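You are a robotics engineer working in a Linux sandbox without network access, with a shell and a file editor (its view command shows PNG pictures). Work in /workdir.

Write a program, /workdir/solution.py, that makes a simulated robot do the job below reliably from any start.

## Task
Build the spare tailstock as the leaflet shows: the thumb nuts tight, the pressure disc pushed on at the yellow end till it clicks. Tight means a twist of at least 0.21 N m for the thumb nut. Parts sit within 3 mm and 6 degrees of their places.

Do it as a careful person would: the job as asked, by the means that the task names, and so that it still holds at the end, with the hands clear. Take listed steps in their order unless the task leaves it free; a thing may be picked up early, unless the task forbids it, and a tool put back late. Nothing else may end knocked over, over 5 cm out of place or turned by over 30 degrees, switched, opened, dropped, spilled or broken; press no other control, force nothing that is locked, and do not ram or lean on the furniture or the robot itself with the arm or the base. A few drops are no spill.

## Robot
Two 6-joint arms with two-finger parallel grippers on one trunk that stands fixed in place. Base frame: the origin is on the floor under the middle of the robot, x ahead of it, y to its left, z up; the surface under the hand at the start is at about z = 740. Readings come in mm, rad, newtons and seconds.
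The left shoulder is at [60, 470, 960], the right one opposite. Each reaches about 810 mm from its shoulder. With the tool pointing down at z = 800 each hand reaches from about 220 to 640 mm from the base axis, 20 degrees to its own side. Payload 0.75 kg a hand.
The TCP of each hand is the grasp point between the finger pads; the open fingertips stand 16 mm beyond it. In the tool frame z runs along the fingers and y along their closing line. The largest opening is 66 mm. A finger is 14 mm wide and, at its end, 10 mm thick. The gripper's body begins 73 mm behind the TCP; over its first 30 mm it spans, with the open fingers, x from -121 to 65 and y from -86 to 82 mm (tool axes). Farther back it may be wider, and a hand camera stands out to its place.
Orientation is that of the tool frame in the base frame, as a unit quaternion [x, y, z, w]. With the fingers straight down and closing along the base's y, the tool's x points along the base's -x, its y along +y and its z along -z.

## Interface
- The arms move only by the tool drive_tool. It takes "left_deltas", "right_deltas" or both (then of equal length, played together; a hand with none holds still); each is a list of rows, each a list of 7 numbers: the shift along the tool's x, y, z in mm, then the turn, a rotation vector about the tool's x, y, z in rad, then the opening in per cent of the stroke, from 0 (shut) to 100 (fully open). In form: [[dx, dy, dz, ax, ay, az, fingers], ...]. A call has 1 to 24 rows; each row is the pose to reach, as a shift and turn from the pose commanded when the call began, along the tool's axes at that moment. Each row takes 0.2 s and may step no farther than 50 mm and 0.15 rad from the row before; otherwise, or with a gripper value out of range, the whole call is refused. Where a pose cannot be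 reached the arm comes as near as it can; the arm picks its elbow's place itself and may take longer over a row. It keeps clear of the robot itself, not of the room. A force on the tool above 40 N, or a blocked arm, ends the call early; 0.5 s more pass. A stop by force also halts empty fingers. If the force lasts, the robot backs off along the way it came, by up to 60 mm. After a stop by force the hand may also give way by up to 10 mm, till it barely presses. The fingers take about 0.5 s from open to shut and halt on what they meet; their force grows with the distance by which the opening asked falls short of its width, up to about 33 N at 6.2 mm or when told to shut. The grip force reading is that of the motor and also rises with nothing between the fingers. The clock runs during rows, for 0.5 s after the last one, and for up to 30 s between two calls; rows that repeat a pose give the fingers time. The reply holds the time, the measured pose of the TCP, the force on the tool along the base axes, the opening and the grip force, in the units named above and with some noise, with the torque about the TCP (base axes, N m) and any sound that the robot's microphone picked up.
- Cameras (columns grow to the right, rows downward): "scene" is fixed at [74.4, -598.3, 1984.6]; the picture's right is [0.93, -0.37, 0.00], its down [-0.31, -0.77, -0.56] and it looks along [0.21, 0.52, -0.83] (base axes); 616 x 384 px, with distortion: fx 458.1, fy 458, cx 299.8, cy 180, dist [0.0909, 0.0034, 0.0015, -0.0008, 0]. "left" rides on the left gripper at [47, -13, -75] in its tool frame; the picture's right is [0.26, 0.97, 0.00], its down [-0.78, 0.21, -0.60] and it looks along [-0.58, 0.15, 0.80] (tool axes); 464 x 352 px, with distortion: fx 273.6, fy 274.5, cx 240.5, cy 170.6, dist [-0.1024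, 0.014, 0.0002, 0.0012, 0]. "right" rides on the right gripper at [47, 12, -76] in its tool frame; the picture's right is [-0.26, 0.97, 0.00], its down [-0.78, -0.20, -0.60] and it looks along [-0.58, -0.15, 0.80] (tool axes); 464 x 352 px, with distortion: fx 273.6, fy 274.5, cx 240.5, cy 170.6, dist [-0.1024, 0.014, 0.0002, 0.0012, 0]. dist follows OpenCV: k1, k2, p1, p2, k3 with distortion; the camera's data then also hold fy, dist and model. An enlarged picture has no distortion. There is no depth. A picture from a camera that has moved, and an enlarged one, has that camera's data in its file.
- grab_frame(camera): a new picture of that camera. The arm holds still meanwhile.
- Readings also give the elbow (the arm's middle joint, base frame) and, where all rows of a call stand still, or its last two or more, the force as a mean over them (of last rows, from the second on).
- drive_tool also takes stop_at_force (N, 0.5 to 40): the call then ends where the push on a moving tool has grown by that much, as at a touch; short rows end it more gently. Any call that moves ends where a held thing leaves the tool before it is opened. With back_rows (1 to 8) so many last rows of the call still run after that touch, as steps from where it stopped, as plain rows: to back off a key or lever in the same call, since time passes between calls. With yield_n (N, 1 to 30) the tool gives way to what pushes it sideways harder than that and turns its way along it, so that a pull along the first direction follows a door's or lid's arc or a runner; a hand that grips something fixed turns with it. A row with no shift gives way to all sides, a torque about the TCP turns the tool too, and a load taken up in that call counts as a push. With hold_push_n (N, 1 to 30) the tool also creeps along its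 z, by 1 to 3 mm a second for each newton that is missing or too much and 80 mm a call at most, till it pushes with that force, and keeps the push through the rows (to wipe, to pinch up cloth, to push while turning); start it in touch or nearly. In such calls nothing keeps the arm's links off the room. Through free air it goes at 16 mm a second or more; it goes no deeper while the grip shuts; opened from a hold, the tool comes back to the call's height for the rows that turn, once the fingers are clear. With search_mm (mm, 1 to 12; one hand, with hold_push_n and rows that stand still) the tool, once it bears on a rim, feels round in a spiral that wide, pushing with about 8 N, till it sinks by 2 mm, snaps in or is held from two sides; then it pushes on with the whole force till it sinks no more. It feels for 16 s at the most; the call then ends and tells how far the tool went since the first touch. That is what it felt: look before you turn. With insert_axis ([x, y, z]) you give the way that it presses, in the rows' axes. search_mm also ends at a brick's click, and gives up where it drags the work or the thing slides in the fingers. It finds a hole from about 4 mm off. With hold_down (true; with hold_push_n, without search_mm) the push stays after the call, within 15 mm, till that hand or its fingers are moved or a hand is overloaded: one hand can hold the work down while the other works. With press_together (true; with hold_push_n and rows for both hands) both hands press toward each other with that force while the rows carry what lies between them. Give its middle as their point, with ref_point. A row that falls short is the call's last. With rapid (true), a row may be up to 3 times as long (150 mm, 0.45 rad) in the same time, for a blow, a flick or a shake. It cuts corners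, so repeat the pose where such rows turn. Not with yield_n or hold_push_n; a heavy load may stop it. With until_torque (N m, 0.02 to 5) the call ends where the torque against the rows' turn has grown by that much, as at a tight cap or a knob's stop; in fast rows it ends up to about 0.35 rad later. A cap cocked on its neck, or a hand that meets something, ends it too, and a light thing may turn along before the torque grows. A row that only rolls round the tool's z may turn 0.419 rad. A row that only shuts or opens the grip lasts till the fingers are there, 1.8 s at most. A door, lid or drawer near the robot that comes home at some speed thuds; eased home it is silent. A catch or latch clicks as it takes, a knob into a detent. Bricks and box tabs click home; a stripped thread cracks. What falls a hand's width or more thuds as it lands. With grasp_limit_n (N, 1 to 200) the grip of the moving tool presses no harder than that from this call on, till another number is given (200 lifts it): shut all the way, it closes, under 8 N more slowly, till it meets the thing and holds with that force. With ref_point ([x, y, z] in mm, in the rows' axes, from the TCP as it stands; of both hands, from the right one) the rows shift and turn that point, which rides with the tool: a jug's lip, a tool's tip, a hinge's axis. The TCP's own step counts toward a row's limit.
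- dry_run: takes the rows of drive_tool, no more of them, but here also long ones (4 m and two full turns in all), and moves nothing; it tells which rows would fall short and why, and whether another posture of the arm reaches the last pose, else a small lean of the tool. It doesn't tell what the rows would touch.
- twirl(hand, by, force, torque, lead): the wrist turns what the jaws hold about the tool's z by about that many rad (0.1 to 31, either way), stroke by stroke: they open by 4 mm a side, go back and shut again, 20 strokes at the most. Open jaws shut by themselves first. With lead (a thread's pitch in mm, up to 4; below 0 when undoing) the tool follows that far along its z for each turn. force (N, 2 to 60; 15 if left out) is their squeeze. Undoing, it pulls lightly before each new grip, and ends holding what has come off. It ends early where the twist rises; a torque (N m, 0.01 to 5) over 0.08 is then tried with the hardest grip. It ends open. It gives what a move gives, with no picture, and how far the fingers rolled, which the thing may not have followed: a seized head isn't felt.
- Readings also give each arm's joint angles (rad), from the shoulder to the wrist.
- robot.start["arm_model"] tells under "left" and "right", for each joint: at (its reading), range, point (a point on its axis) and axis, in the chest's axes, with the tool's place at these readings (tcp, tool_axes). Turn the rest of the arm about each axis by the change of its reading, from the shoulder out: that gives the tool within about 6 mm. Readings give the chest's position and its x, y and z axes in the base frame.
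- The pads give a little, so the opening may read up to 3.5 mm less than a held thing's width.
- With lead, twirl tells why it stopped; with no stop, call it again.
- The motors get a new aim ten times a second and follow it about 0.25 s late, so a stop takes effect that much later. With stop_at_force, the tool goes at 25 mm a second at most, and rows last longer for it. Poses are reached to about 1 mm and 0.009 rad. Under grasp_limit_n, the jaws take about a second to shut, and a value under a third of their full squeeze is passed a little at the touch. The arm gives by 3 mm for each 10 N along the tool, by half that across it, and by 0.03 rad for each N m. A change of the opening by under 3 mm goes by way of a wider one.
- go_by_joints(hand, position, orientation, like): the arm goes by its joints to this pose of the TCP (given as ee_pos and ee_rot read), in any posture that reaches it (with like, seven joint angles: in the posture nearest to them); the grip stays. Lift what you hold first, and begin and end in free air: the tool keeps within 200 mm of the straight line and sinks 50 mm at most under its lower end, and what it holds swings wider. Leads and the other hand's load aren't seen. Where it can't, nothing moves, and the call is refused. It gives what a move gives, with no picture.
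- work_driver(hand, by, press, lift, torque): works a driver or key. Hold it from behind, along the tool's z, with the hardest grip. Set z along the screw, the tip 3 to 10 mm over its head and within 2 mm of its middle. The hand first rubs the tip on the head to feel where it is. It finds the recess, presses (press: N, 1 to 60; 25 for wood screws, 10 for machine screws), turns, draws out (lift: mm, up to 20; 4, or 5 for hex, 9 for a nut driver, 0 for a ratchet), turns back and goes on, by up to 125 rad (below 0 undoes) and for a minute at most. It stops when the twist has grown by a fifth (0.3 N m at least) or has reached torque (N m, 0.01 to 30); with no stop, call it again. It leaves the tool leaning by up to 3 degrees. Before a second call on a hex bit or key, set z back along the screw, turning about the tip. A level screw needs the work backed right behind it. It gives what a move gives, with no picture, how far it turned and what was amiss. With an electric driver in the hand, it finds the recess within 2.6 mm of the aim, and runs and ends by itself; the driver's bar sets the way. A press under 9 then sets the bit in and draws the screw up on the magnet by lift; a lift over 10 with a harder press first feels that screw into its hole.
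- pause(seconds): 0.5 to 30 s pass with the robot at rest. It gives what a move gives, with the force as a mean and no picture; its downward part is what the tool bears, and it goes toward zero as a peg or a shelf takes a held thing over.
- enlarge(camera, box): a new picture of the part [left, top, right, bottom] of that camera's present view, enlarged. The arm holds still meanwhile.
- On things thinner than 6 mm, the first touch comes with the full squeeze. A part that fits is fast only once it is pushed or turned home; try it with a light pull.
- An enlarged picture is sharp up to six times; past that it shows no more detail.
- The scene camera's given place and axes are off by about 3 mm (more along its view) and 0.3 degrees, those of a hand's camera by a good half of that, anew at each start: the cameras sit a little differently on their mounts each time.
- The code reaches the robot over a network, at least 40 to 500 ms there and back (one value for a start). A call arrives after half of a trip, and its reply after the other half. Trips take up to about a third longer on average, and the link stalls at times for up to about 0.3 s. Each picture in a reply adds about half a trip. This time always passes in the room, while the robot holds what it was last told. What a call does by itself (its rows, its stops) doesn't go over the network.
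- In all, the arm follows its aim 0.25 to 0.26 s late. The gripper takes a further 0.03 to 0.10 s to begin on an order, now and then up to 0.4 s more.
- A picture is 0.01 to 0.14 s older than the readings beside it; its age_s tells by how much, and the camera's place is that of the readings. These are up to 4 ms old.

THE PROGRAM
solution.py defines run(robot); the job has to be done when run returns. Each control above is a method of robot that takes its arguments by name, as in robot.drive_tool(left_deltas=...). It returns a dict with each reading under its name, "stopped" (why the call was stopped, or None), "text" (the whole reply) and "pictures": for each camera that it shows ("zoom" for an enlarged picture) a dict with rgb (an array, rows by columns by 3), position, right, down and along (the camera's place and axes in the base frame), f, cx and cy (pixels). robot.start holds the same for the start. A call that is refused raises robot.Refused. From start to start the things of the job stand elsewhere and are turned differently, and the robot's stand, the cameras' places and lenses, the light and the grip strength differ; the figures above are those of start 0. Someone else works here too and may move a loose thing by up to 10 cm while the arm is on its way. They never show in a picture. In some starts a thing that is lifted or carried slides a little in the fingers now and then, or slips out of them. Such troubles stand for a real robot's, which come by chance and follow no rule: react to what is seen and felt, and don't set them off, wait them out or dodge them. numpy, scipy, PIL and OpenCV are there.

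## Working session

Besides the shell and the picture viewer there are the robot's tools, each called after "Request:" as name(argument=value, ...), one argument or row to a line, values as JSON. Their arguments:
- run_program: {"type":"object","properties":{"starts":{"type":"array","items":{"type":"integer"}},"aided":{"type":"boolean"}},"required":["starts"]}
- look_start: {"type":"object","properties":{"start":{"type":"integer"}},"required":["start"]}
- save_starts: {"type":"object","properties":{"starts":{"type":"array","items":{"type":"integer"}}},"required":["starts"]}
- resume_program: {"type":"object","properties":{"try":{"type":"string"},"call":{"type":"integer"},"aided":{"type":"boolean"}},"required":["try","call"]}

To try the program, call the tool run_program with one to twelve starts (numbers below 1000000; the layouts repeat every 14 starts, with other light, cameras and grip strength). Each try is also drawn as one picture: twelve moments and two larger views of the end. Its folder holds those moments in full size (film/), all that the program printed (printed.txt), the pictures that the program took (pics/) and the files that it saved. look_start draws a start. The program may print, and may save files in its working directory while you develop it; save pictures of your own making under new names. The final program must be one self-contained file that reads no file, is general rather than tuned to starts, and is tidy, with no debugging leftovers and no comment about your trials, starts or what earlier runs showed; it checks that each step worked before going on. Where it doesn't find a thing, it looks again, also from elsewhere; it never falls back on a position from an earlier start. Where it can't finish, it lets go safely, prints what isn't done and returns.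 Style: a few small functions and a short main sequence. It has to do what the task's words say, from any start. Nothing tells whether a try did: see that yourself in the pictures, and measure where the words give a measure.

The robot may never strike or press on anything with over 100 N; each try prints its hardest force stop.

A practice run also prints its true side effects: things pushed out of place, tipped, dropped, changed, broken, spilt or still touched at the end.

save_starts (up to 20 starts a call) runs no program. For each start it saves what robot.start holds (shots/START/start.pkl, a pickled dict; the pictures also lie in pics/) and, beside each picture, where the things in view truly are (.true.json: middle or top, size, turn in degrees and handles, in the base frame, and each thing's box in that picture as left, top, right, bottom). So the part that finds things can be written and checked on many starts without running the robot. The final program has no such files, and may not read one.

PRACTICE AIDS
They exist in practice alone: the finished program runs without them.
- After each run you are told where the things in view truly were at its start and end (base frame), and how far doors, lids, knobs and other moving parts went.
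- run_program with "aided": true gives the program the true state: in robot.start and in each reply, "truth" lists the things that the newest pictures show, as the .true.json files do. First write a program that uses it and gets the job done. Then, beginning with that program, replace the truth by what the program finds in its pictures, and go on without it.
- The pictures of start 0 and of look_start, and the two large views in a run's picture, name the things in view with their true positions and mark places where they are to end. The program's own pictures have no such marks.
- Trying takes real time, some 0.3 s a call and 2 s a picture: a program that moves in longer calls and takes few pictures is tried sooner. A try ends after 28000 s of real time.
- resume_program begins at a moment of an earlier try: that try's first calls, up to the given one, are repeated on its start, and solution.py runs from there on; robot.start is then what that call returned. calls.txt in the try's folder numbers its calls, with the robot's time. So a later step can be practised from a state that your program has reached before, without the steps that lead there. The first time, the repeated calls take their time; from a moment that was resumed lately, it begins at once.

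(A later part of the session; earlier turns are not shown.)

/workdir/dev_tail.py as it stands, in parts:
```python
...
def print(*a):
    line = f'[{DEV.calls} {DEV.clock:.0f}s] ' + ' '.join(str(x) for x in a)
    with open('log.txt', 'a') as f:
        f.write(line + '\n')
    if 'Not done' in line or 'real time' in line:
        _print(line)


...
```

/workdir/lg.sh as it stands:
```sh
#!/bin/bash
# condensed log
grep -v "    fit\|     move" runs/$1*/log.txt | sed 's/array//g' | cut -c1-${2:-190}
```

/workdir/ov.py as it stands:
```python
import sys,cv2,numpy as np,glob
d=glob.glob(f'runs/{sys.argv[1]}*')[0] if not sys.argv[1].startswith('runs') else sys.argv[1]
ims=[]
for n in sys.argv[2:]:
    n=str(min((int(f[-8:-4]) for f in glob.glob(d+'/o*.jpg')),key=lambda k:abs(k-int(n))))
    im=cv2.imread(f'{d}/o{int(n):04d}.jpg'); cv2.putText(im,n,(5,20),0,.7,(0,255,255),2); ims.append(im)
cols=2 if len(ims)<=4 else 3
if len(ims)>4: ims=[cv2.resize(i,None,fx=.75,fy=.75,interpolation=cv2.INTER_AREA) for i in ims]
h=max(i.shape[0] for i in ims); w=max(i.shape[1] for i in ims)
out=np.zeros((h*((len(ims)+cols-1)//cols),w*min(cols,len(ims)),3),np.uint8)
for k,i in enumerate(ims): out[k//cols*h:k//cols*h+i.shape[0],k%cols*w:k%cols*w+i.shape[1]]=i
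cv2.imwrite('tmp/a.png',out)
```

```bash
cd /workdir; for s in 4 5 7 8 11 3 9 6 13 10 98; do echo "--- $s"; grep -h "wind " runs/026_start$s/log.txt | python3 -c "
import sys,re
for l in sys.stdin:
    w=l.split()
    i=w.index('wind')
    st=w[i+2:]
    k=st.index('PROBE') if 'PROBE' in st else len(st)
    base=[float(re.match(r'.*?:(.*?)\(',s).group(1)) for s in st[:max(k-7,1)]] if st else []
    import numpy as np
    print(w[i+1],len(st),'base %.2f+-%.2f'%(np.mean(base),np.std(base)),' '.join(st[max(k-7,0):]))
"; done
```

```text
--- 4
False 25 base 0.03+-0.02 1.40:0.06(26.1,0.4) 1.59:0.03(26.1,0.4) 1.79:0.03(26.1,0.4) 2.00:0.04(26.1,0.2) 2.20:0.06(26.1,0.2) 2.40:0.02(26.1,0.7) 2.60:0.03(26.1,0.7)
True 22 base 0.02+-0.02 0.79:-0.02(26.2,0.3) 0.99:0.04(26.2,0.3) 1.20:0.00(26.2,0.3) 1.39:0.03(26.2,0.6) 1.58:0.19(26.2,0.6) 1.77:0.31(26.2,0.5) 1.96:0.55(26.1,0.8)
True 25 base 0.08+-0.04 1.38:0.07(25.8,0.3) 1.58:0.09(25.8,0.3) 1.78:0.06(25.8,0.3) 1.98:0.04(25.8,0.7) 2.18:0.09(25.8,0.4) 2.37:0.30(25.8,0.4) 2.55:0.51(26.2,0.3)
True 22 base 0.09+-0.05 0.79:0.06(27.1,0.8) 0.99:0.00(26.8,1.6) 1.19:0.00(27.0,1.6) 1.40:0.00(26.6,1.7) 1.59:0.04(26.2,1.5) 1.78:0.13(26.2,1.5) 1.97:0.39(26.0,1.1)
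True 30 base 0.03+-0.05 0.59:0.08(26.8,1.0) 0.79:0.11(26.7,1.0) 0.99:0.10(26.6,0.5) 1.19:0.08(26.4,0.4) 1.39:0.07(26.2,0.8) 1.58:0.21(26.1,0.9) 1.77:0.42(26.1,0.4) PROBE 1.85:0.51(26.2,0.4) 1.96:0.48(26.3,0.4) 2.06:0.39(27.1,0.4) 2.18:0.26(27.2,0.4) 2.28:0.18(27.2,1.1) 2.38:0.11(26.8,1.0) 2.48:0.19(26.5,1.1) 2.56:0.52(26.4,1.0)
--- 5
False 25 base 0.06+-0.03 1.40:0.06(25.9,0.9) 1.59:0.10(25.9,0.9) 1.79:0.08(25.9,0.9) 1.99:0.02(25.9,0.9) 2.19:-0.03(25.9,1.2) 2.39:0.03(25.9,0.9) 2.59:-0.02(25.9,0.8)
True 22 base 0.06+-0.02 0.80:0.03(26.0,0.9) 0.99:0.09(26.0,0.7) 1.20:0.10(26.0,0.7) 1.40:0.01(26.0,0.7) 1.59:0.08(26.0,0.7) 1.78:0.21(26.0,0.7) 1.97:0.34(26.0,0.7)
False 25 base 0.06+-0.06 1.39:0.01(26.2,0.8) 1.59:-0.01(26.2,0.8) 1.78:0.13(26.2,0.8) 2.00:-0.04(26.2,0.8) 2.20:-0.02(26.2,1.0) 2.40:0.03(26.2,1.0) 2.59:0.07(26.2,1.4)
True 20 base 0.03+-0.06 0.39:0.12(26.1,0.9) 0.58:0.12(26.1,0.8) 0.80:-0.03(26.1,0.8) 0.99:0.15(26.1,0.8) 1.19:0.14(26.1,0.8) 1.38:0.16(26.1,0.4) 1.57:0.46(26.1,0.4)
False 25 base 0.07+-0.03 1.39:0.02(26.1,0.7) 1.59:0.06(26.1,0.7) 1.79:0.08(26.1,0.7) 1.99:0.08(26.1,0.7) 2.20:0.04(26.1,0.3) 2.39:0.08(26.1,0.4) 2.58:0.10(26.1,0.4)
True 19 base 0.08+-0.03 0.19:0.07(25.8,0.4) 0.39:0.08(25.8,1.0) 0.59:0.05(25.8,0.4) 0.79:0.04(25.8,1.0) 0.99:0.14(25.8,0.7) 1.18:0.22(25.8,0.7) 1.37:0.43(25.8,0.8)
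False 25 base 0.08+-0.04 1.38:0.11(25.8,0.4) 1.58:0.15(25.9,1.1) 1.78:0.18(26.0,1.1) 1.98:0.15(26.4,1.2) 2.19:0.10(26.9,0.4) 2.38:0.10(27.1,0.6) 2.58:0.14(27.2,0.7)
True 27 base 0.06+-0.04 -0.02:0.03(27.4,0.8) 0.19:0.01(27.4,1.6) 0.39:0.01(27.3,1.6) 0.58:0.08(27.4,1.4) 0.79:0.03(26.7,1.4) 0.97:0.32(26.4,1.3) 1.16:0.38(26.9,1.3) PROBE 1.27:0.28(27.0,0.4) 1.38:0.22(27.1,0.4) 1.48:0.19(27.3,0.5) 1.58:0.16(26.6,0.3) 1.67:0.20(26.1,0.8) 1.75:0.62(26.5,2.3) 1.85:0.60(26.9,3.3) 1.96:0.45(27.3,4.2)
--- 7
False 25 base 0.04+-0.04 1.40:0.08(26.1,0.3) 1.59:0.02(26.1,0.3) 1.80:0.00(26.1,0.3) 1.99:0.05(26.1,0.4) 2.20:0.01(26.1,0.4) 2.40:0.02(26.1,0.4) 2.60:-0.00(26.1,0.3)
True 23 base 0.03+-0.03 0.99:0.08(26.2,1.5) 1.19:0.02(26.2,1.1) 1.39:0.08(26.2,1.2) 1.59:0.12(26.2,1.2) 1.79:0.19(26.2,1.2) 1.98:0.26(26.2,1.2) 2.17:0.50(26.2,1.6)
False 25 base 0.04+-0.03 1.40:0.02(26.2,1.0) 1.60:0.03(26.2,0.8) 1.79:-0.02(26.2,1.0) 2.00:0.06(26.2,1.0) 2.20:0.03(26.2,0.8) 2.39:0.05(26.2,0.8) 2.60:0.05(26.2,0.8)
True 23 base 0.03+-0.04 0.99:0.08(26.3,0.2) 1.20:0.09(26.3,0.2) 1.40:0.02(26.3,0.2) 1.60:0.00(26.3,0.6) 1.80:0.09(26.3,0.4) 1.98:0.22(26.3,0.7) 2.17:0.52(26.3,0.4)
False 25 base 0.06+-0.04 1.39:0.02(26.3,1.0) 1.58:0.08(25.9,0.6) 1.79:0.06(25.8,0.7) 1.99:0.08(25.8,0.6) 2.19:0.07(25.8,0.4) 2.38:0.15(25.9,0.4) 2.58:0.14(25.9,0.2)
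True 19 base 0.06+-0.03 0.19:0.07(26.7,0.4) 0.39:0.08(26.7,0.6) 0.59:0.10(26.7,0.4) 0.79:0.07(26.6,0.4) 0.98:0.15(26.3,0.5) 1.18:0.20(26.2,0.5) 1.36:0.37(26.2,0.2)
True 29 base 0.06+-0.02 0.39:0.06(26.3,1.3) 0.59:0.07(26.3,1.3) 0.79:0.02(26.7,1.7) 0.99:0.03(26.5,1.7) 1.19:0.09(26.4,1.7) 1.38:0.21(26.1,1.3) 1.56:0.42(26.3,1.3) PROBE 1.67:0.38(26.4,1.3) 1.77:0.32(27.1,1.3) 1.88:0.22(27.2,1.1) 1.99:0.14(26.9,0.9) 2.09:-0.01(26.6,0.9) 2.17:0.30(26.3,1.2) 2.27:0.38(26.7,0.5) 2.37:0.35(27.1,1.8)
--- 8
False 25 base 0.04+-0.03 1.40:0.06(26.3,0.2) 1.59:0.07(26.3,0.2) 1.80:0.01(26.3,0.8) 1.99:0.06(26.3,0.6) 2.19:0.00(26.3,0.6) 2.39:0.04(26.3,0.6) 2.59:0.04(26.3,0.6)
True 23 base 0.04+-0.04 1.00:-0.00(26.1,0.5) 1.19:-0.00(26.1,0.4) 1.39:0.05(26.1,0.2) 1.59:0.12(26.1,0.2) 1.78:0.24(26.1,0.2) 1.97:0.29(26.1,0.4) 2.16:0.43(26.7,0.6)
False 25 base 0.08+-0.06 1.38:0.13(26.2,0.5) 1.59:0.00(26.2,0.4) 1.78:0.10(26.2,0.5) 1.99:-0.01(26.2,0.6) 2.18:0.13(26.2,0.6) 2.39:0.04(26.2,0.6) 2.59:0.03(26.2,0.6)
True 20 base 0.11+-0.03 0.38:0.13(26.2,0.2) 0.58:-0.01(26.2,0.2) 0.78:0.12(26.2,0.2) 0.98:0.15(26.1,0.2) 1.18:0.20(26.1,0.2) 1.37:0.31(26.1,0.2) 1.56:0.48(26.8,0.4)
False 25 base 0.04+-0.03 1.40:0.07(26.1,0.5) 1.60:0.02(26.1,0.2) 1.79:0.09(26.1,0.4) 2.00:0.05(26.1,0.5) 2.19:0.05(26.1,0.5) 2.39:0.01(26.1,0.5) 2.59:0.03(26.1,0.5)
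True 20 base 0.06+-0.02 0.39:0.02(26.4,0.3) 0.59:0.07(26.4,0.3) 0.79:0.07(26.4,0.9) 0.99:0.08(26.4,0.7) 1.19:0.07(26.4,0.6) 1.38:0.18(26.4,1.0) 1.56:0.42(26.4,1.0)
False 25 base 0.04+-0.03 1.40:0.05(26.3,0.6) 1.59:0.10(26.4,0.6) 1.79:0.08(26.4,0.6) 2.00:0.08(26.4,0.9) 2.19:0.08(26.3,0.8) 2.39:0.08(26.4,0.8) 2.59:0.07(26.4,1.2)
True 30 base 0.05+-0.04 0.59:0.00(26.8,1.0) 0.80:0.08(26.7,1.0) 0.99:0.23(26.3,0.3) 1.17:0.30(26.5,0.3) 1.38:0.26(27.6,0.3) 1.59:0.09(27.2,0.3) 1.77:0.35(26.3,0.9) PROBE 1.87:0.33(26.8,0.1) 1.97:0.38(27.3,1.2) 2.08:0.23(27.6,1.2) 2.18:0.20(27.6,1.2) 2.29:0.12(27.1,1.7) 2.39:0.19(26.5,1.5) 2.48:0.32(26.6,1.5) 2.57:0.32(27.0,1.5)
--- 11
True 24 base 0.05+-0.04 1.19:0.12(26.3,0.8) 1.39:0.10(26.3,0.4) 1.59:0.10(26.3,0.5) 1.79:0.08(26.3,0.5) 1.98:0.18(26.3,0.5) 2.17:0.32(26.2,0.5) 2.36:0.41(26.4,0.9)
False 25 base 0.03+-0.04 1.39:0.02(26.2,0.6) 1.58:0.06(26.2,0.6) 1.79:-0.01(26.2,0.3) 1.99:-0.02(26.2,0.3) 2.19:0.01(26.2,0.3) 2.38:0.11(26.2,0.3) 2.58:0.03(26.2,0.3)
True 20 base 0.05+-0.03 0.39:0.08(26.2,0.6) 0.59:0.04(26.2,0.6) 0.79:0.07(26.2,0.6) 0.99:0.10(26.2,0.6) 1.19:0.10(26.2,0.3) 1.38:0.20(26.2,0.8) 1.57:0.35(26.2,0.8)
False 25 base 0.09+-0.04 1.40:0.08(27.5,1.1) 1.59:0.07(27.5,1.1) 1.79:0.05(27.5,1.1) 1.99:0.04(27.6,1.3) 2.20:0.03(27.1,0.7) 2.40:0.03(26.9,1.2) 2.60:0.01(26.5,1.3)
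True 23 base 0.07+-0.03 1.00:0.07(27.6,1.2) 1.20:0.03(27.6,1.2) 1.40:0.06(27.6,0.9) 1.59:0.04(27.6,1.8) 1.79:0.15(27.3,1.1) 1.99:0.23(27.4,1.3) 2.17:0.34(26.8,0.8)
True 28 base 0.05+-0.03 0.19:0.05(26.4,0.3) 0.39:0.07(26.4,0.2) 0.60:0.03(26.4,0.4) 0.79:0.07(26.4,0.4) 0.99:0.06(26.4,0.6) 1.19:0.18(26.4,0.6) 1.38:0.35(26.4,0.6) PROBE 1.47:0.42(26.4,0.3) 1.56:0.40(26.4,0.6) 1.68:0.31(27.1,0.9) 1.78:0.26(27.3,0.7) 1.88:0.16(27.3,0.5) 1.98:0.14(26.8,0.6) 2.10:0.03(26.4,0.9) 2.16:0.48(26.4,1.1)
--- 3
False 25 base 0.09+-0.03 1.39:0.07(25.8,0.7) 1.59:0.12(25.8,0.7) 1.79:0.03(25.8,0.8) 1.99:0.11(25.8,0.8) 2.20:0.02(25.8,0.3) 2.40:0.05(25.8,0.4) 2.59:0.06(25.8,0.6)
True 21 base 0.08+-0.03 0.59:0.11(26.1,0.4) 0.79:0.06(26.1,0.4) 0.99:0.08(26.1,0.4) 1.19:0.05(26.1,0.7) 1.39:0.18(26.1,0.7) 1.58:0.28(26.1,0.7) 1.76:0.50(26.1,0.7)
False 25 base 0.04+-0.06 1.39:0.03(25.8,1.4) 1.59:0.04(25.8,0.9) 1.79:0.02(25.8,0.9) 1.99:-0.02(25.8,0.7) 2.20:-0.01(25.8,0.7) 2.38:0.06(25.8,0.7) 2.59:0.03(25.8,0.7)
True 22 base 0.02+-0.05 0.79:0.04(26.1,0.4) 0.99:0.06(26.1,0.7) 1.19:0.10(26.1,0.6) 1.40:0.04(26.1,0.6) 1.59:0.07(26.1,0.6) 1.78:0.16(26.1,1.7) 1.97:0.41(26.1,1.7)
False 25 base 0.05+-0.03 1.40:-0.01(26.2,1.1) 1.60:0.03(26.2,1.1) 1.79:0.09(26.2,1.1) 1.99:0.09(26.1,1.1) 2.19:0.05(26.1,1.1) 2.39:0.04(26.1,1.2) 2.59:0.07(26.1,0.7)
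True 22 base 0.07+-0.04 0.79:0.07(25.9,0.6) 0.99:0.09(25.9,0.9) 1.20:0.06(25.9,0.9) 1.40:0.08(25.9,1.6) 1.59:0.11(25.9,0.4) 1.78:0.32(26.1,1.0) 1.95:0.67(26.1,0.7)
True 31 base 0.08+-0.02 0.79:0.07(26.2,0.9) 0.99:0.11(26.2,0.9) 1.19:0.09(25.7,0.9) 1.39:0.09(25.7,0.9) 1.59:0.13(25.7,1.1) 1.78:0.25(25.7,1.1) 1.96:0.50(25.7,1.1) PROBE 2.05:0.67(26.1,0.8) 2.16:0.54(26.7,1.0) 2.27:0.45(27.0,1.0) 2.38:0.35(26.9,1.0) 2.48:0.24(26.8,1.0) 2.59:0.06(26.4,1.2) 2.67:0.48(25.9,1.0) 2.76:0.58(26.4,1.0)
--- 9
False 25 base 0.08+-0.04 1.39:0.02(27.1,1.2) 1.59:0.08(27.1,1.0) 1.79:0.06(27.3,1.0) 1.99:0.10(27.1,0.8) 2.19:0.08(26.6,1.1) 2.40:0.00(26.6,1.1) 2.59:0.16(26.1,0.7)
True 2 base 0.30+-0.00 -2.22:0.30(27.2,1.0) -2.04:0.44(27.8,0.6)
True 19 base 0.06+-0.03 0.20:0.02(26.1,1.2) 0.39:0.04(26.1,1.2) 0.59:0.01(26.1,1.3) 0.79:0.07(26.1,1.4) 0.99:0.17(26.1,1.4) 1.18:0.25(26.1,1.0) 1.37:0.43(26.4,0.7)
--- 6
True 22 base 0.08+-0.02 0.79:0.08(26.2,0.5) 0.99:0.14(26.2,0.5) 1.19:0.12(26.2,0.5) 1.39:0.09(26.2,0.6) 1.59:0.11(26.2,0.5) 1.78:0.21(26.0,0.5) 1.97:0.46(26.0,0.4)
--- 13
False 25 base 0.05+-0.03 1.39:0.09(26.0,1.2) 1.60:0.08(26.0,1.2) 1.80:0.07(26.0,1.2) 1.99:0.10(26.0,1.2) 2.19:0.10(26.0,0.9) 2.40:0.10(26.0,0.9) 2.60:0.06(26.0,0.9)
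True 21 base 0.06+-0.04 0.59:0.07(26.0,0.9) 0.80:0.04(26.0,0.9) 1.00:0.02(26.0,1.0) 1.20:0.03(26.0,1.0) 1.39:0.07(26.0,1.0) 1.58:0.21(26.0,1.0) 1.77:0.38(26.0,0.9)
--- 10
False 25 base 0.08+-0.03 1.39:0.07(26.2,0.4) 1.59:0.08(26.1,0.4) 1.79:0.09(26.1,0.4) 1.99:0.06(26.1,0.5) 2.20:0.07(26.1,0.5) 2.39:0.02(26.1,0.5) 2.60:0.06(26.1,0.5)
True 21 base 0.07+-0.03 0.59:0.12(26.2,0.7) 0.79:0.11(26.2,0.7) 1.00:0.02(26.2,0.4) 1.19:0.07(26.2,0.5) 1.39:0.17(26.2,0.5) 1.58:0.22(26.2,0.5) 1.77:0.40(26.2,0.4)
True 14 base 0.12+-0.04 -0.80:0.05(26.5,1.6) -0.61:0.02(26.4,1.3) -0.41:0.06(26.4,1.2) -0.21:0.06(26.4,0.8) -0.01:0.17(26.3,1.1) 0.18:0.24(26.3,1.1) 0.37:0.52(26.3,0.5)
False 25 base 0.07+-0.02 1.39:0.05(26.0,0.3) 1.59:0.05(26.1,0.3) 1.79:0.05(26.1,0.9) 1.99:0.04(26.1,1.0) 2.19:0.01(26.1,0.7) 2.39:0.09(26.1,1.0) 2.59:0.10(26.1,1.0)
True 17 base 0.06+-0.02 -0.20:0.04(26.1,0.3) -0.00:0.03(26.1,0.3) 0.19:0.08(26.1,0.3) 0.39:0.11(26.1,0.3) 0.59:0.14(26.1,0.2) 0.78:0.33(26.0,0.3) 0.97:0.49(26.1,0.4)
--- 98
False 25 base 0.05+-0.04 1.40:0.07(26.2,1.3) 1.59:0.07(26.2,1.3) 1.79:0.11(26.2,1.3) 2.00:0.10(26.2,1.2) 2.20:0.08(26.2,1.3) 2.40:0.07(26.2,1.3) 2.59:0.10(26.2,1.3)
True 22 base 0.08+-0.03 0.79:0.08(26.1,0.3) 0.99:0.08(26.1,0.2) 1.19:0.10(25.9,0.7) 1.39:0.14(25.9,0.3) 1.58:0.16(25.9,0.2) 1.77:0.33(25.9,0.2) 1.96:0.60(25.9,0.3)
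False 25 base 0.07+-0.02 1.39:0.14(26.8,0.2) 1.59:0.10(26.6,0.2) 1.79:0.07(26.6,0.2) 1.99:0.11(26.6,0.2) 2.19:0.07(26.4,0.2) 2.39:0.12(26.4,0.2) 2.59:0.09(26.4,0.7)
True 23 base 0.06+-0.04 0.99:0.11(26.2,0.5) 1.18:0.11(26.2,0.5) 1.38:0.09(26.1,0.5) 1.58:0.16(26.1,0.5) 1.78:0.15(26.1,0.5) 1.97:0.27(26.1,0.5) 2.16:0.44(26.1,0.6)
False 25 base 0.08+-0.05 1.39:0.03(26.7,0.5) 1.59:0.02(26.3,1.1) 1.80:0.02(26.2,0.8) 2.00:-0.02(26.3,0.4) 2.19:0.05(26.2,0.4) 2.39:0.08(25.8,0.5) 2.59:0.09(25.8,0.3)
True 25 base 0.08+-0.03 1.39:0.05(26.6,1.0) 1.60:0.05(26.7,0.2) 1.80:-0.00(26.6,0.5) 2.00:0.08(26.1,0.8) 2.19:0.16(26.1,0.4) 2.38:0.26(26.0,0.2) 2.56:0.49(26.0,0.2)
```

```bash
cd /workdir; grep -l -i "crack" runs/026_*/log.txt; ./lg.sh 026_start9 230 | sed -n '/===== 11 /,$p' | grep -v "back tq" | head -90
```

```text
runs/026_start9/log.txt:[631 1620s] ===== 11 a thumb nut real 1585 errors [ 0.  -0.1  0.1  0.  -0.  -2.5] [-1.3  0.2 -0.4  2.8  1.5  0.9]
runs/026_start9/log.txt:[633 1632s] inspect nut left [256. 158. 754.] -> [(([257.6, 155.1, 753.7]), 0.0)]
runs/026_start9/log.txt:[633 1632s] take nut left at [258. 155. 754.] tool z [-0.64 -0.08 -0.77] cost 11.1 relay [300. -80. 740.]
runs/026_start9/log.txt:[635 1641s]   taken False width 38.6 of 27.2
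runs/026_start9/log.txt:[637 1650s] inspect nut left [258. 155. 754.] -> [(([263.8, 155.9, 753.6]), 0.0)]
runs/026_start9/log.txt:[637 1650s] take nut left at [264. 156. 754.] tool z [-0.64 -0.06 -0.77] cost 11.1 relay [300. -80. 740.]
runs/026_start9/log.txt:[639 1659s]   taken False width 38.1 of 27.2
runs/026_start9/log.txt:[641 1667s] inspect nut left [264. 156. 754.] -> [(([263.9, 155.7, 753.7]), -0.0)]
runs/026_start9/log.txt:[641 1667s] take nut left at [264. 156. 754.] tool z [-0.64 -0.08 -0.77] cost 11.1 relay [300. -80. 740.]
runs/026_start9/log.txt:[643 1676s]   taken False width 38.3 of 27.2
runs/026_start9/log.txt:[645 1685s] inspect nut left [264. 156. 754.] -> [(([263.4, 156.5, 753.6]), -0.0)]
runs/026_start9/log.txt:[645 1685s] take nut left at [263. 156. 754.] tool z [-0.63 -0.11 -0.77] cost 11.1 relay [300. -80. 740.]
runs/026_start9/log.txt:[647 1693s]   taken False width 38.4 of 27.2
runs/026_start9/log.txt:[649 1702s] inspect nut left [263. 156. 754.] -> [(([263.8, 155.5, 753.6]), -0.0)]
runs/026_start9/log.txt:[649 1702s] take nut left at [264. 155. 754.] tool z [-0.64 -0.08 -0.77] cost 11.1 relay [300. -80. 740.]
runs/026_start9/log.txt:[651 1711s]   taken False width 38.4 of 27.2
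runs/026_start9/log.txt:[653 1720s] inspect nut left [264. 155. 754.] -> [(([263.7, 156.5, 753.6]), -0.0)]
runs/026_start9/log.txt:[653 1720s] take nut left at [264. 156. 754.] tool z [-0.63 -0.11 -0.77] cost 11.1 relay [300. -80. 740.]
runs/026_start9/log.txt:[655 1729s]   taken False width 38.3 of 27.2
runs/026_start9/log.txt:[657 1739s] inspect nut left [264. 156. 754.] -> [(([263.3, 155.8, 753.6]), -0.0)]
runs/026_start9/log.txt:[657 1739s] take nut left at [263. 156. 754.] tool z [-0.64 -0.06 -0.77] cost 11.1 relay [300. -80. 740.]
runs/026_start9/log.txt:[659 1747s]   taken False width 38.4 of 27.2
runs/026_start9/log.txt:[661 1756s] inspect nut left [263. 156. 754.] -> [(([263.6, 156. , 753.6]), -0.0)]
runs/026_start9/log.txt:[661 1756s] take nut left at [264. 156. 754.] tool z [-0.64 -0.07 -0.77] cost 11.1 relay [300. -80. 740.]
runs/026_start9/log.txt:[663 1764s]   taken False width 38.4 of 27.2
runs/026_start9/log.txt:[665 1772s] inspect nut left [264. 156. 754.] -> [(([263.4, 156.3, 753.7]), -0.0)]
runs/026_start9/log.txt:[665 1772s] take nut left at [263. 156. 754.] tool z [-0.64 -0.09 -0.77] cost 11.1 relay [300. -80. 740.]
runs/026_start9/log.txt:[667 1781s]   taken False width 38.4 of 27.2
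runs/026_start9/log.txt:[669 1790s] inspect nut left [263. 156. 754.] -> [(([263.7, 155.4, 753.7]), -0.0)]
runs/026_start9/log.txt:[669 1790s] take nut left at [264. 155. 754.] tool z [-0.63 -0.15 -0.77] cost 11.1 relay [300. -80. 740.]
runs/026_start9/log.txt:[671 1798s]   taken False width 37.9 of 27.2
runs/026_start9/log.txt:[671 1798s] Not done: it does not go into its place
runs/026_start9/log.txt:[674 1807s] real time 1782
runs/026_start98/log.txt:[13 15s] survey pla[433 153] spi[571 199] nut[ 339 -116] blo[297 216] blo[493 381] cap[ 477 -248] cap[599 -71] she[ 448 -188]F she[ 475 -108]F she[372 598] she[336 357] dis[566  83]S spi[573 242]S nut[ 303
runs/026_start98/log.txt:[30 78s] search [420.  50. 740.] [('nut', (([486., -62., 754.]), 0.0))]
runs/026_start98/log.txt:[30 78s] ===== 0 a block real 116 errors [-0.4 -0.7  0.9  0.1  0.1 -3.6] [-0.5  0.  -0.6  1.7  2.  -0.2]
runs/026_start98/log.txt:[32 85s] inspect block left [493. 381. 761.] -> [(([497. , 371.6, 761.1]), 1.0)]
runs/026_start98/log.txt:[32 85s] take block left at [497. 372. 761.] tool z [-0. -0. -1.] cost 2.1 relay None
runs/026_start98/log.txt:[38 96s]   taken True width 27.7 of 28
runs/026_start98/log.txt:[47 113s]   mounted True [ 0.9  -0.7   0.74 -0.28  0.24  0.09] tool [ 0.78 -0.75 19.58] q6 -0.72 w 27.7 F [-4.2, 5.0, -1.5] [0.27, 0.21, -0.04]
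runs/026_start98/log.txt:[50 117s]   SEATED True [ 0.87 -0.62 -0.03 -0.43 -0.26 -0.15] tool [ 0.81 -1.38 66.21] q6 -0.72 w 35.8 F [-2.0, 1.5, -1.5] [-0.02, -0.05, 0.01]
runs/026_start98/log.txt:[50 117s] ===== 1 a block real 158 errors [-0.1 -0.5  0.8  0.1 -0.1 -3.3] [-0.6  0.2 -0.8  1.6  2.2 -0.1]
runs/026_start98/log.txt:[52 123s] inspect block left [297. 216. 761.] -> [(([303.1, 208.9, 760.9]), 1.0)]
runs/026_start98/log.txt:[52 123s] take block left at [303. 209. 761.] tool z [ 0.01 -0.09 -1.  ] cost 2.2 relay None
runs/026_start98/log.txt:[58 133s]   taken True width 27.9 of 28
runs/026_start98/log.txt:[68 150s]   mounted True [ 1.29 -0.82  0.56 -0.21  0.08  0.09] tool [ 0.14 -0.84 21.93] q6 -0.64 w 27.9 F [-8.3, 6.5, 0.4] [0.11, -0.36, 0.03]
runs/026_start98/log.txt:[71 154s]   SEATED True [ 1.05 -0.74  0.18 -0.01  0.15 -0.03] tool [ 0.19 -0.58 66.44] q6 -0.63 w 35.9 F [5.0, -3.2, -1.0] [-0.08, -0.01, 0.0]
runs/026_start98/log.txt:[71 154s] ===== 2 a lower shell real 196 errors [-0.1 -0.2  0.3  0.2  0.3 -3.2] [-0.6  0.2 -0.8  1.6  2.2 -0. ]
runs/026_start98/log.txt:[73 160s] inspect shell left [336. 357. 750.] -> [(([341.9, 349.8, 750.4]), 1.0)]
runs/026_start98/log.txt:[73 160s] take shell left at [342. 350. 750.] tool z [ 0.  0. -1.] cost 2.0 relay None
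runs/026_start98/log.txt:[79 172s]   taken True width 36.7 of 37.2
runs/026_start98/log.txt:[89 189s]   mounted True [ 0.71 -0.73  0.5  -0.23  0.42 -0.01] tool [ 1.4  -0.72 20.2 ] q6 -0.71 w 36.8 F [-9.3, 9.2, -1.0] [-0.12, -0.22, -0.04]
runs/026_start98/log.txt:[92 193s]   SEATED True [ 0.74 -0.85  0.51 -0.1   0.45 -0.2 ] tool [ 1.17 -1.11 65.02] q6 -0.71 w 45.1 F [-3.3, 4.3, -3.6] [-0.16, -0.18, -0.01]
runs/026_start98/log.txt:[92 193s] ===== 3 a lower shell real 248 errors [-0.1 -0.2  0.3  0.1  0.2 -3.2] [-0.7  0.2 -0.8  1.6  2.2 -0.1]
runs/026_start98/log.txt:[94 202s] inspect shell left [372. 598. 750.] -> [(([469.7, 552.3, 750.4]), 1.0)]
runs/026_start98/log.txt:[96 208s] inspect shell left [470. 552. 750.] -> [(([469. , 553.9, 750.4]), 1.0)]
runs/026_start98/log.txt:[96 208s] take shell left at [469. 554. 750.] tool z [ 0.  0. -1.] cost 2.0 relay None
runs/026_start98/log.txt:[102 219s]   taken True width 37.0 of 37.2
runs/026_start98/log.txt:[112 235s]   mounted True [ 1.27 -0.71  0.85  0.12 -2.72  0.07] tool [ 2.7  -0.83 18.97] q6 -0.55 w 37.0 F [-3.5, 4.0, -1.0] [0.1, 0.08, -0.03]
runs/026_start98/log.txt:[115 239s]   SEATED True [ 1.07 -0.83  0.77  0.13 -1.83  0.13] tool [ 3.88 -1.6  65.69] q6 -0.55 w 45.0 F [-7.2, 4.6, -2.8] [-0.17, -0.14, -0.01]
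runs/026_start98/log.txt:[115 239s] ===== 4 the spindle real 312 errors [-0.1 -0.2  0.2  0.2  0.3 -3.2] [-0.7  0.1 -0.8  1.6  2.2 -0.1]
runs/026_start98/log.txt:[117 245s] inspect spindle left [580. 238. 773.] -> [(([580.2, 239.3, 773.1]), 0.0)]
runs/026_start98/log.txt:[117 245s] take spindle left at [580. 239. 773.] tool z [ 0.34 -0.11 -0.94] cost 2.2 relay None
runs/026_start98/log.txt:[123 255s]   taken True width 19.6 of 20
runs/026_start98/log.txt:[132 269s]   mounted True [ 0.78 -1.42 -0.75  0.16 -0.04  0.15] tool [0.81 7.18 6.02] q6 -2.15 w 19.6 F [-2.9, 2.6, -5.7] [-0.33, -0.35, -0.04]
runs/026_start98/log.txt:[135 273s]   SEATED True [ 0.69 -1.55 -0.28  0.76  1.13  0.25] tool [ 0.58  8.59 50.68] q6 -2.16 w 28.6 F [-1.7, 2.1, -2.3] [-0.11, -0.24, -0.05]
runs/026_start98/log.txt:[135 273s] ===== 5 an upper shell real 352 errors [-0.2 -0.2  0.2  0.2  0.3 -3.3] [-0.7  0.1 -0.7  1.6  2.1 -0.1]
runs/026_start98/log.txt:[140 292s] inspect shell right [ 448. -188.  750.] -> [(([ 451.7, -188. ,  750.4]), -1.0)]
runs/026_start98/log.txt:[140 292s] take shell right at [ 452. -188.  750.] tool z [ 0.08 -0.04 -1.  ] cost 5.9 relay [420. -20. 761.]
runs/026_start98/log.txt:[147 307s]   taken True width 37.0 of 37.2
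runs/026_start98/log.txt:[159 343s] inspect shell left [422. -20. 750.] -> [(([420.5, -20.3, 750.4]), -1.0)]
runs/026_start98/log.txt:[159 343s] take shell left at [421. -20. 750.] tool z [ 0.15 -0.09 -0.98] cost 3.9 relay None
runs/026_start98/log.txt:[167 359s]   taken True width 34.4 of 34.3
runs/026_start98/log.txt:[178 383s]   sweep 3.5 short [ 2.4 -1.9  6.7]
runs/026_start98/log.txt:[180 390s]   sweep 5 short [ 0.2 -0.   6.1]
runs/026_start98/log.txt:[184 398s]   mounted True [ 0.93  1.16 -0.89 -0.16  0.01  0.13] tool [0.8  2.76 4.16] q6 -2.00 w 34.4 F [-3.8, 4.9, -1.4] [-0.1, -0.19, 0.11]
runs/026_start98/log.txt:[187 402s]   SEATED True [ 0.62 -0.39 -0.81 -0.37  0.14 -0.14] tool [ 0.55 10.73 49.4 ] q6 -2.03 w 42.3 F [2.1, -1.8, -1.0] [0.17, 0.1, -0.06]
runs/026_start98/log.txt:[187 402s] ===== 6 an upper shell real 501 errors [-0.1 -0.1  0.2  0.   0.2 -3.2] [-0.7 -0.  -0.3  1.6  1.8 -0.2]
runs/026_start98/log.txt:[191 418s] inspect shell right [ 479. -109.  750.] -> [(([ 478. , -109.8,  750.4]), -1.0)]
runs/026_start98/log.txt:[191 418s] take shell right at [ 478. -110.  750.] tool z [-0.04  0.08 -1.  ] cost 6.2 relay [300.  40. 761.]
runs/026_start98/log.txt:[197 430s]   taken True width 34.6 of 34.3
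runs/026_start98/log.txt:[209 462s] inspect shell left [301.  41. 750.] -> [(([298.7,  41.6, 750.4]), -1.0)]
runs/026_start98/log.txt:[209 462s] take shell left at [299.  42. 750.] tool z [-0.  0. -1.] cost 3.0 relay None
runs/026_start98/log.txt:[215 472s]   taken True width 34.4 of 34.3
runs/026_start98/log.txt:[224 488s]   sweep 3.5 short [ 0.5 -0.9  6. ]
runs/026_start98/log.txt:[228 496s]   mounted True [ 0.89 -1.38  0.29  0.48 -0.07  0.11] tool [ 0.74 -1.27  0.6 ] q6 -2.14 w 34.4 F [-5.0, 2.6, 0.5] [-0.33, -0.28, 0.01]
runs/026_start98/log.txt:[231 500s]   SEATED True [ 0.7  -1.25  0.35  0.21  0.1   0.16] tool [ 0.76 -0.39 47.09] q6 -2.14 w 42.4 F [-2.6, 2.4, -1.1] [-0.07, 0.03, 0.04]
runs/026_start98/log.txt:[231 500s] ===== 7 a cap real 610 errors [-0.2 -0.1  0.2  0.1  0.2 -3.2] [-0.7 -0.  -0.3  1.5  1.7 -0.2]
runs/026_start98/log.txt:[235 514s] inspect cap right [ 481. -252.  759.] -> [(([ 478.9, -250.5,  758.7]), 1.0)]
runs/026_start98/log.txt:[235 514s] take cap right at [ 479. -250.  759.] tool z [ 0.  0. -1.] cost 4.2 relay [340.  10. 740.]
```

```bash
cd /workdir; cat > lg.sh <<'E'
#!/bin/bash
grep -v "    fit\|     move\|back tq" runs/$1/log.txt | sed 's/array//g' | cut -c1-${2:-190}
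E
./lg.sh 026_start9 200 | grep -i "nut\|survey" | grep -v "roll" | head -30; python3 ov.py 026_start9 633 634 637 638
```

```text
[14 17s] survey pla[447   0] spi[616  51] nut[ 322 -214] blo[663 333] blo[348 284] cap[ 636 -232] cap[ 517 -176] she[466 244] she[353 139] she[ 426 -316]F she[ 538 -315]F dis[643 -62]S spi[606  95]S n
[346 908s] ===== 9 a thumb nut real 976 errors [ 0.1 -0.   0.1 -0.   0.  -2.4] [-1.4  0.2 -0.4  2.8  1.5  0.9]
[348 921s] inspect nut right [ 328. -242.  763.] -> [(([ 317.7, -238.6,  762.5]), 1.0)]
[350 933s] inspect nut right [ 425. -199.  754.] -> [(([ 424. , -199.5,  753.5]), 1.0)]
[350 933s] take nut right at [ 424. -199.  754.] tool z [ 0.56 -0.14 -0.82] cost 7.9 relay [340. 150. 740.]
[367 995s] inspect nut left [341. 150. 754.] -> [(([340.7, 150. , 753.5]), 1.0)]
[367 995s] take nut left at [341. 150. 754.] tool z [-0.17  0.   -0.98] cost 4.3 relay None
[470 1205s] ===== 10 a thumb nut real 1235 errors [ 0.1  0.   0.2  0.   0.  -2.5] [-1.3  0.2 -0.4  2.8  1.5  1. ]
[474 1230s] inspect nut right [ 317. -239.  763.] -> [(([ 317.6, -240.4,  762.5]), 1.0)]
[474 1230s] take nut right at [ 318. -240.  763.] tool z [-0.48  0.31 -0.82] cost 5.6 relay [340. 150. 740.]
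[492 1288s] inspect nut left [341. 152. 754.] -> [(([341.9, 150.7, 753.5]), 1.0)]
[492 1288s] take nut left at [342. 151. 753.] tool z [ 0. -0. -1.] cost 2.1 relay None
[499 1308s] SLIPPED nut from [341. 151. 801.] at [367. 109. 920.] w 0.0 rows 14
[506 1320s] search [367. 109. 740.] [('nut', (([256., 157., 754.]), 0.0))]
[510 1340s] inspect nut right [ 519. -403.  754.] -> [(([ 509.8, -408.1,  753.5]), 1.0)]
[510 1340s] take nut right at [ 510. -408.  754.] tool z [ 0.27  0.5  -0.82] cost 5.6 relay [340. 150. 740.]
[528 1397s] inspect nut left [340. 151. 754.] -> [(([338.8, 150.2, 753.5]), 1.0)]
[528 1397s] take nut left at [339. 150. 754.] tool z [-0. -0. -1.] cost 2.1 relay None
[535 1418s] SLIPPED nut from [338. 150. 771.] at [339. 149. 803.] w 0.0 rows 6
[537 1421s]   truth [('thumb nut', [259.0, 155.0, 752.0], 107.0, 71), ('thumb nut', [339.0, 150.0, 753.0], 83.0, 0)]
[541 1430s] search [339. 149. 740.] [('nut', (([339., 151., 754.]), 1.0))]
[543 1440s] inspect nut left [339. 151. 754.] -> [(([338.5, 151.6, 753.5]), 1.0)]
[543 1440s] take nut left at [339. 152. 754.] tool z [-0.  0. -1.] cost 2.1 relay None
[631 1620s] ===== 11 a thumb nut real 1585 errors [ 0.  -0.1  0.1  0.  -0.  -2.5] [-1.3  0.2 -0.4  2.8  1.5  0.9]
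[633 1632s] inspect nut left [256. 158. 754.] -> [(([257.6, 155.1, 753.7]), 0.0)]
[633 1632s] take nut left at [258. 155. 754.] tool z [-0.64 -0.08 -0.77] cost 11.1 relay [300. -80. 740.]
[637 1650s] inspect nut left [258. 155. 754.] -> [(([263.8, 155.9, 753.6]), 0.0)]
[637 1650s] take nut left at [264. 156. 754.] tool z [-0.64 -0.06 -0.77] cost 11.1 relay [300. -80. 740.]
[641 1667s] inspect nut left [264. 156. 754.] -> [(([263.9, 155.7, 753.7]), -0.0)]
[641 1667s] take nut left at [264. 156. 754.] tool z [-0.64 -0.08 -0.77] cost 11.1 relay [300. -80. 740.]
```

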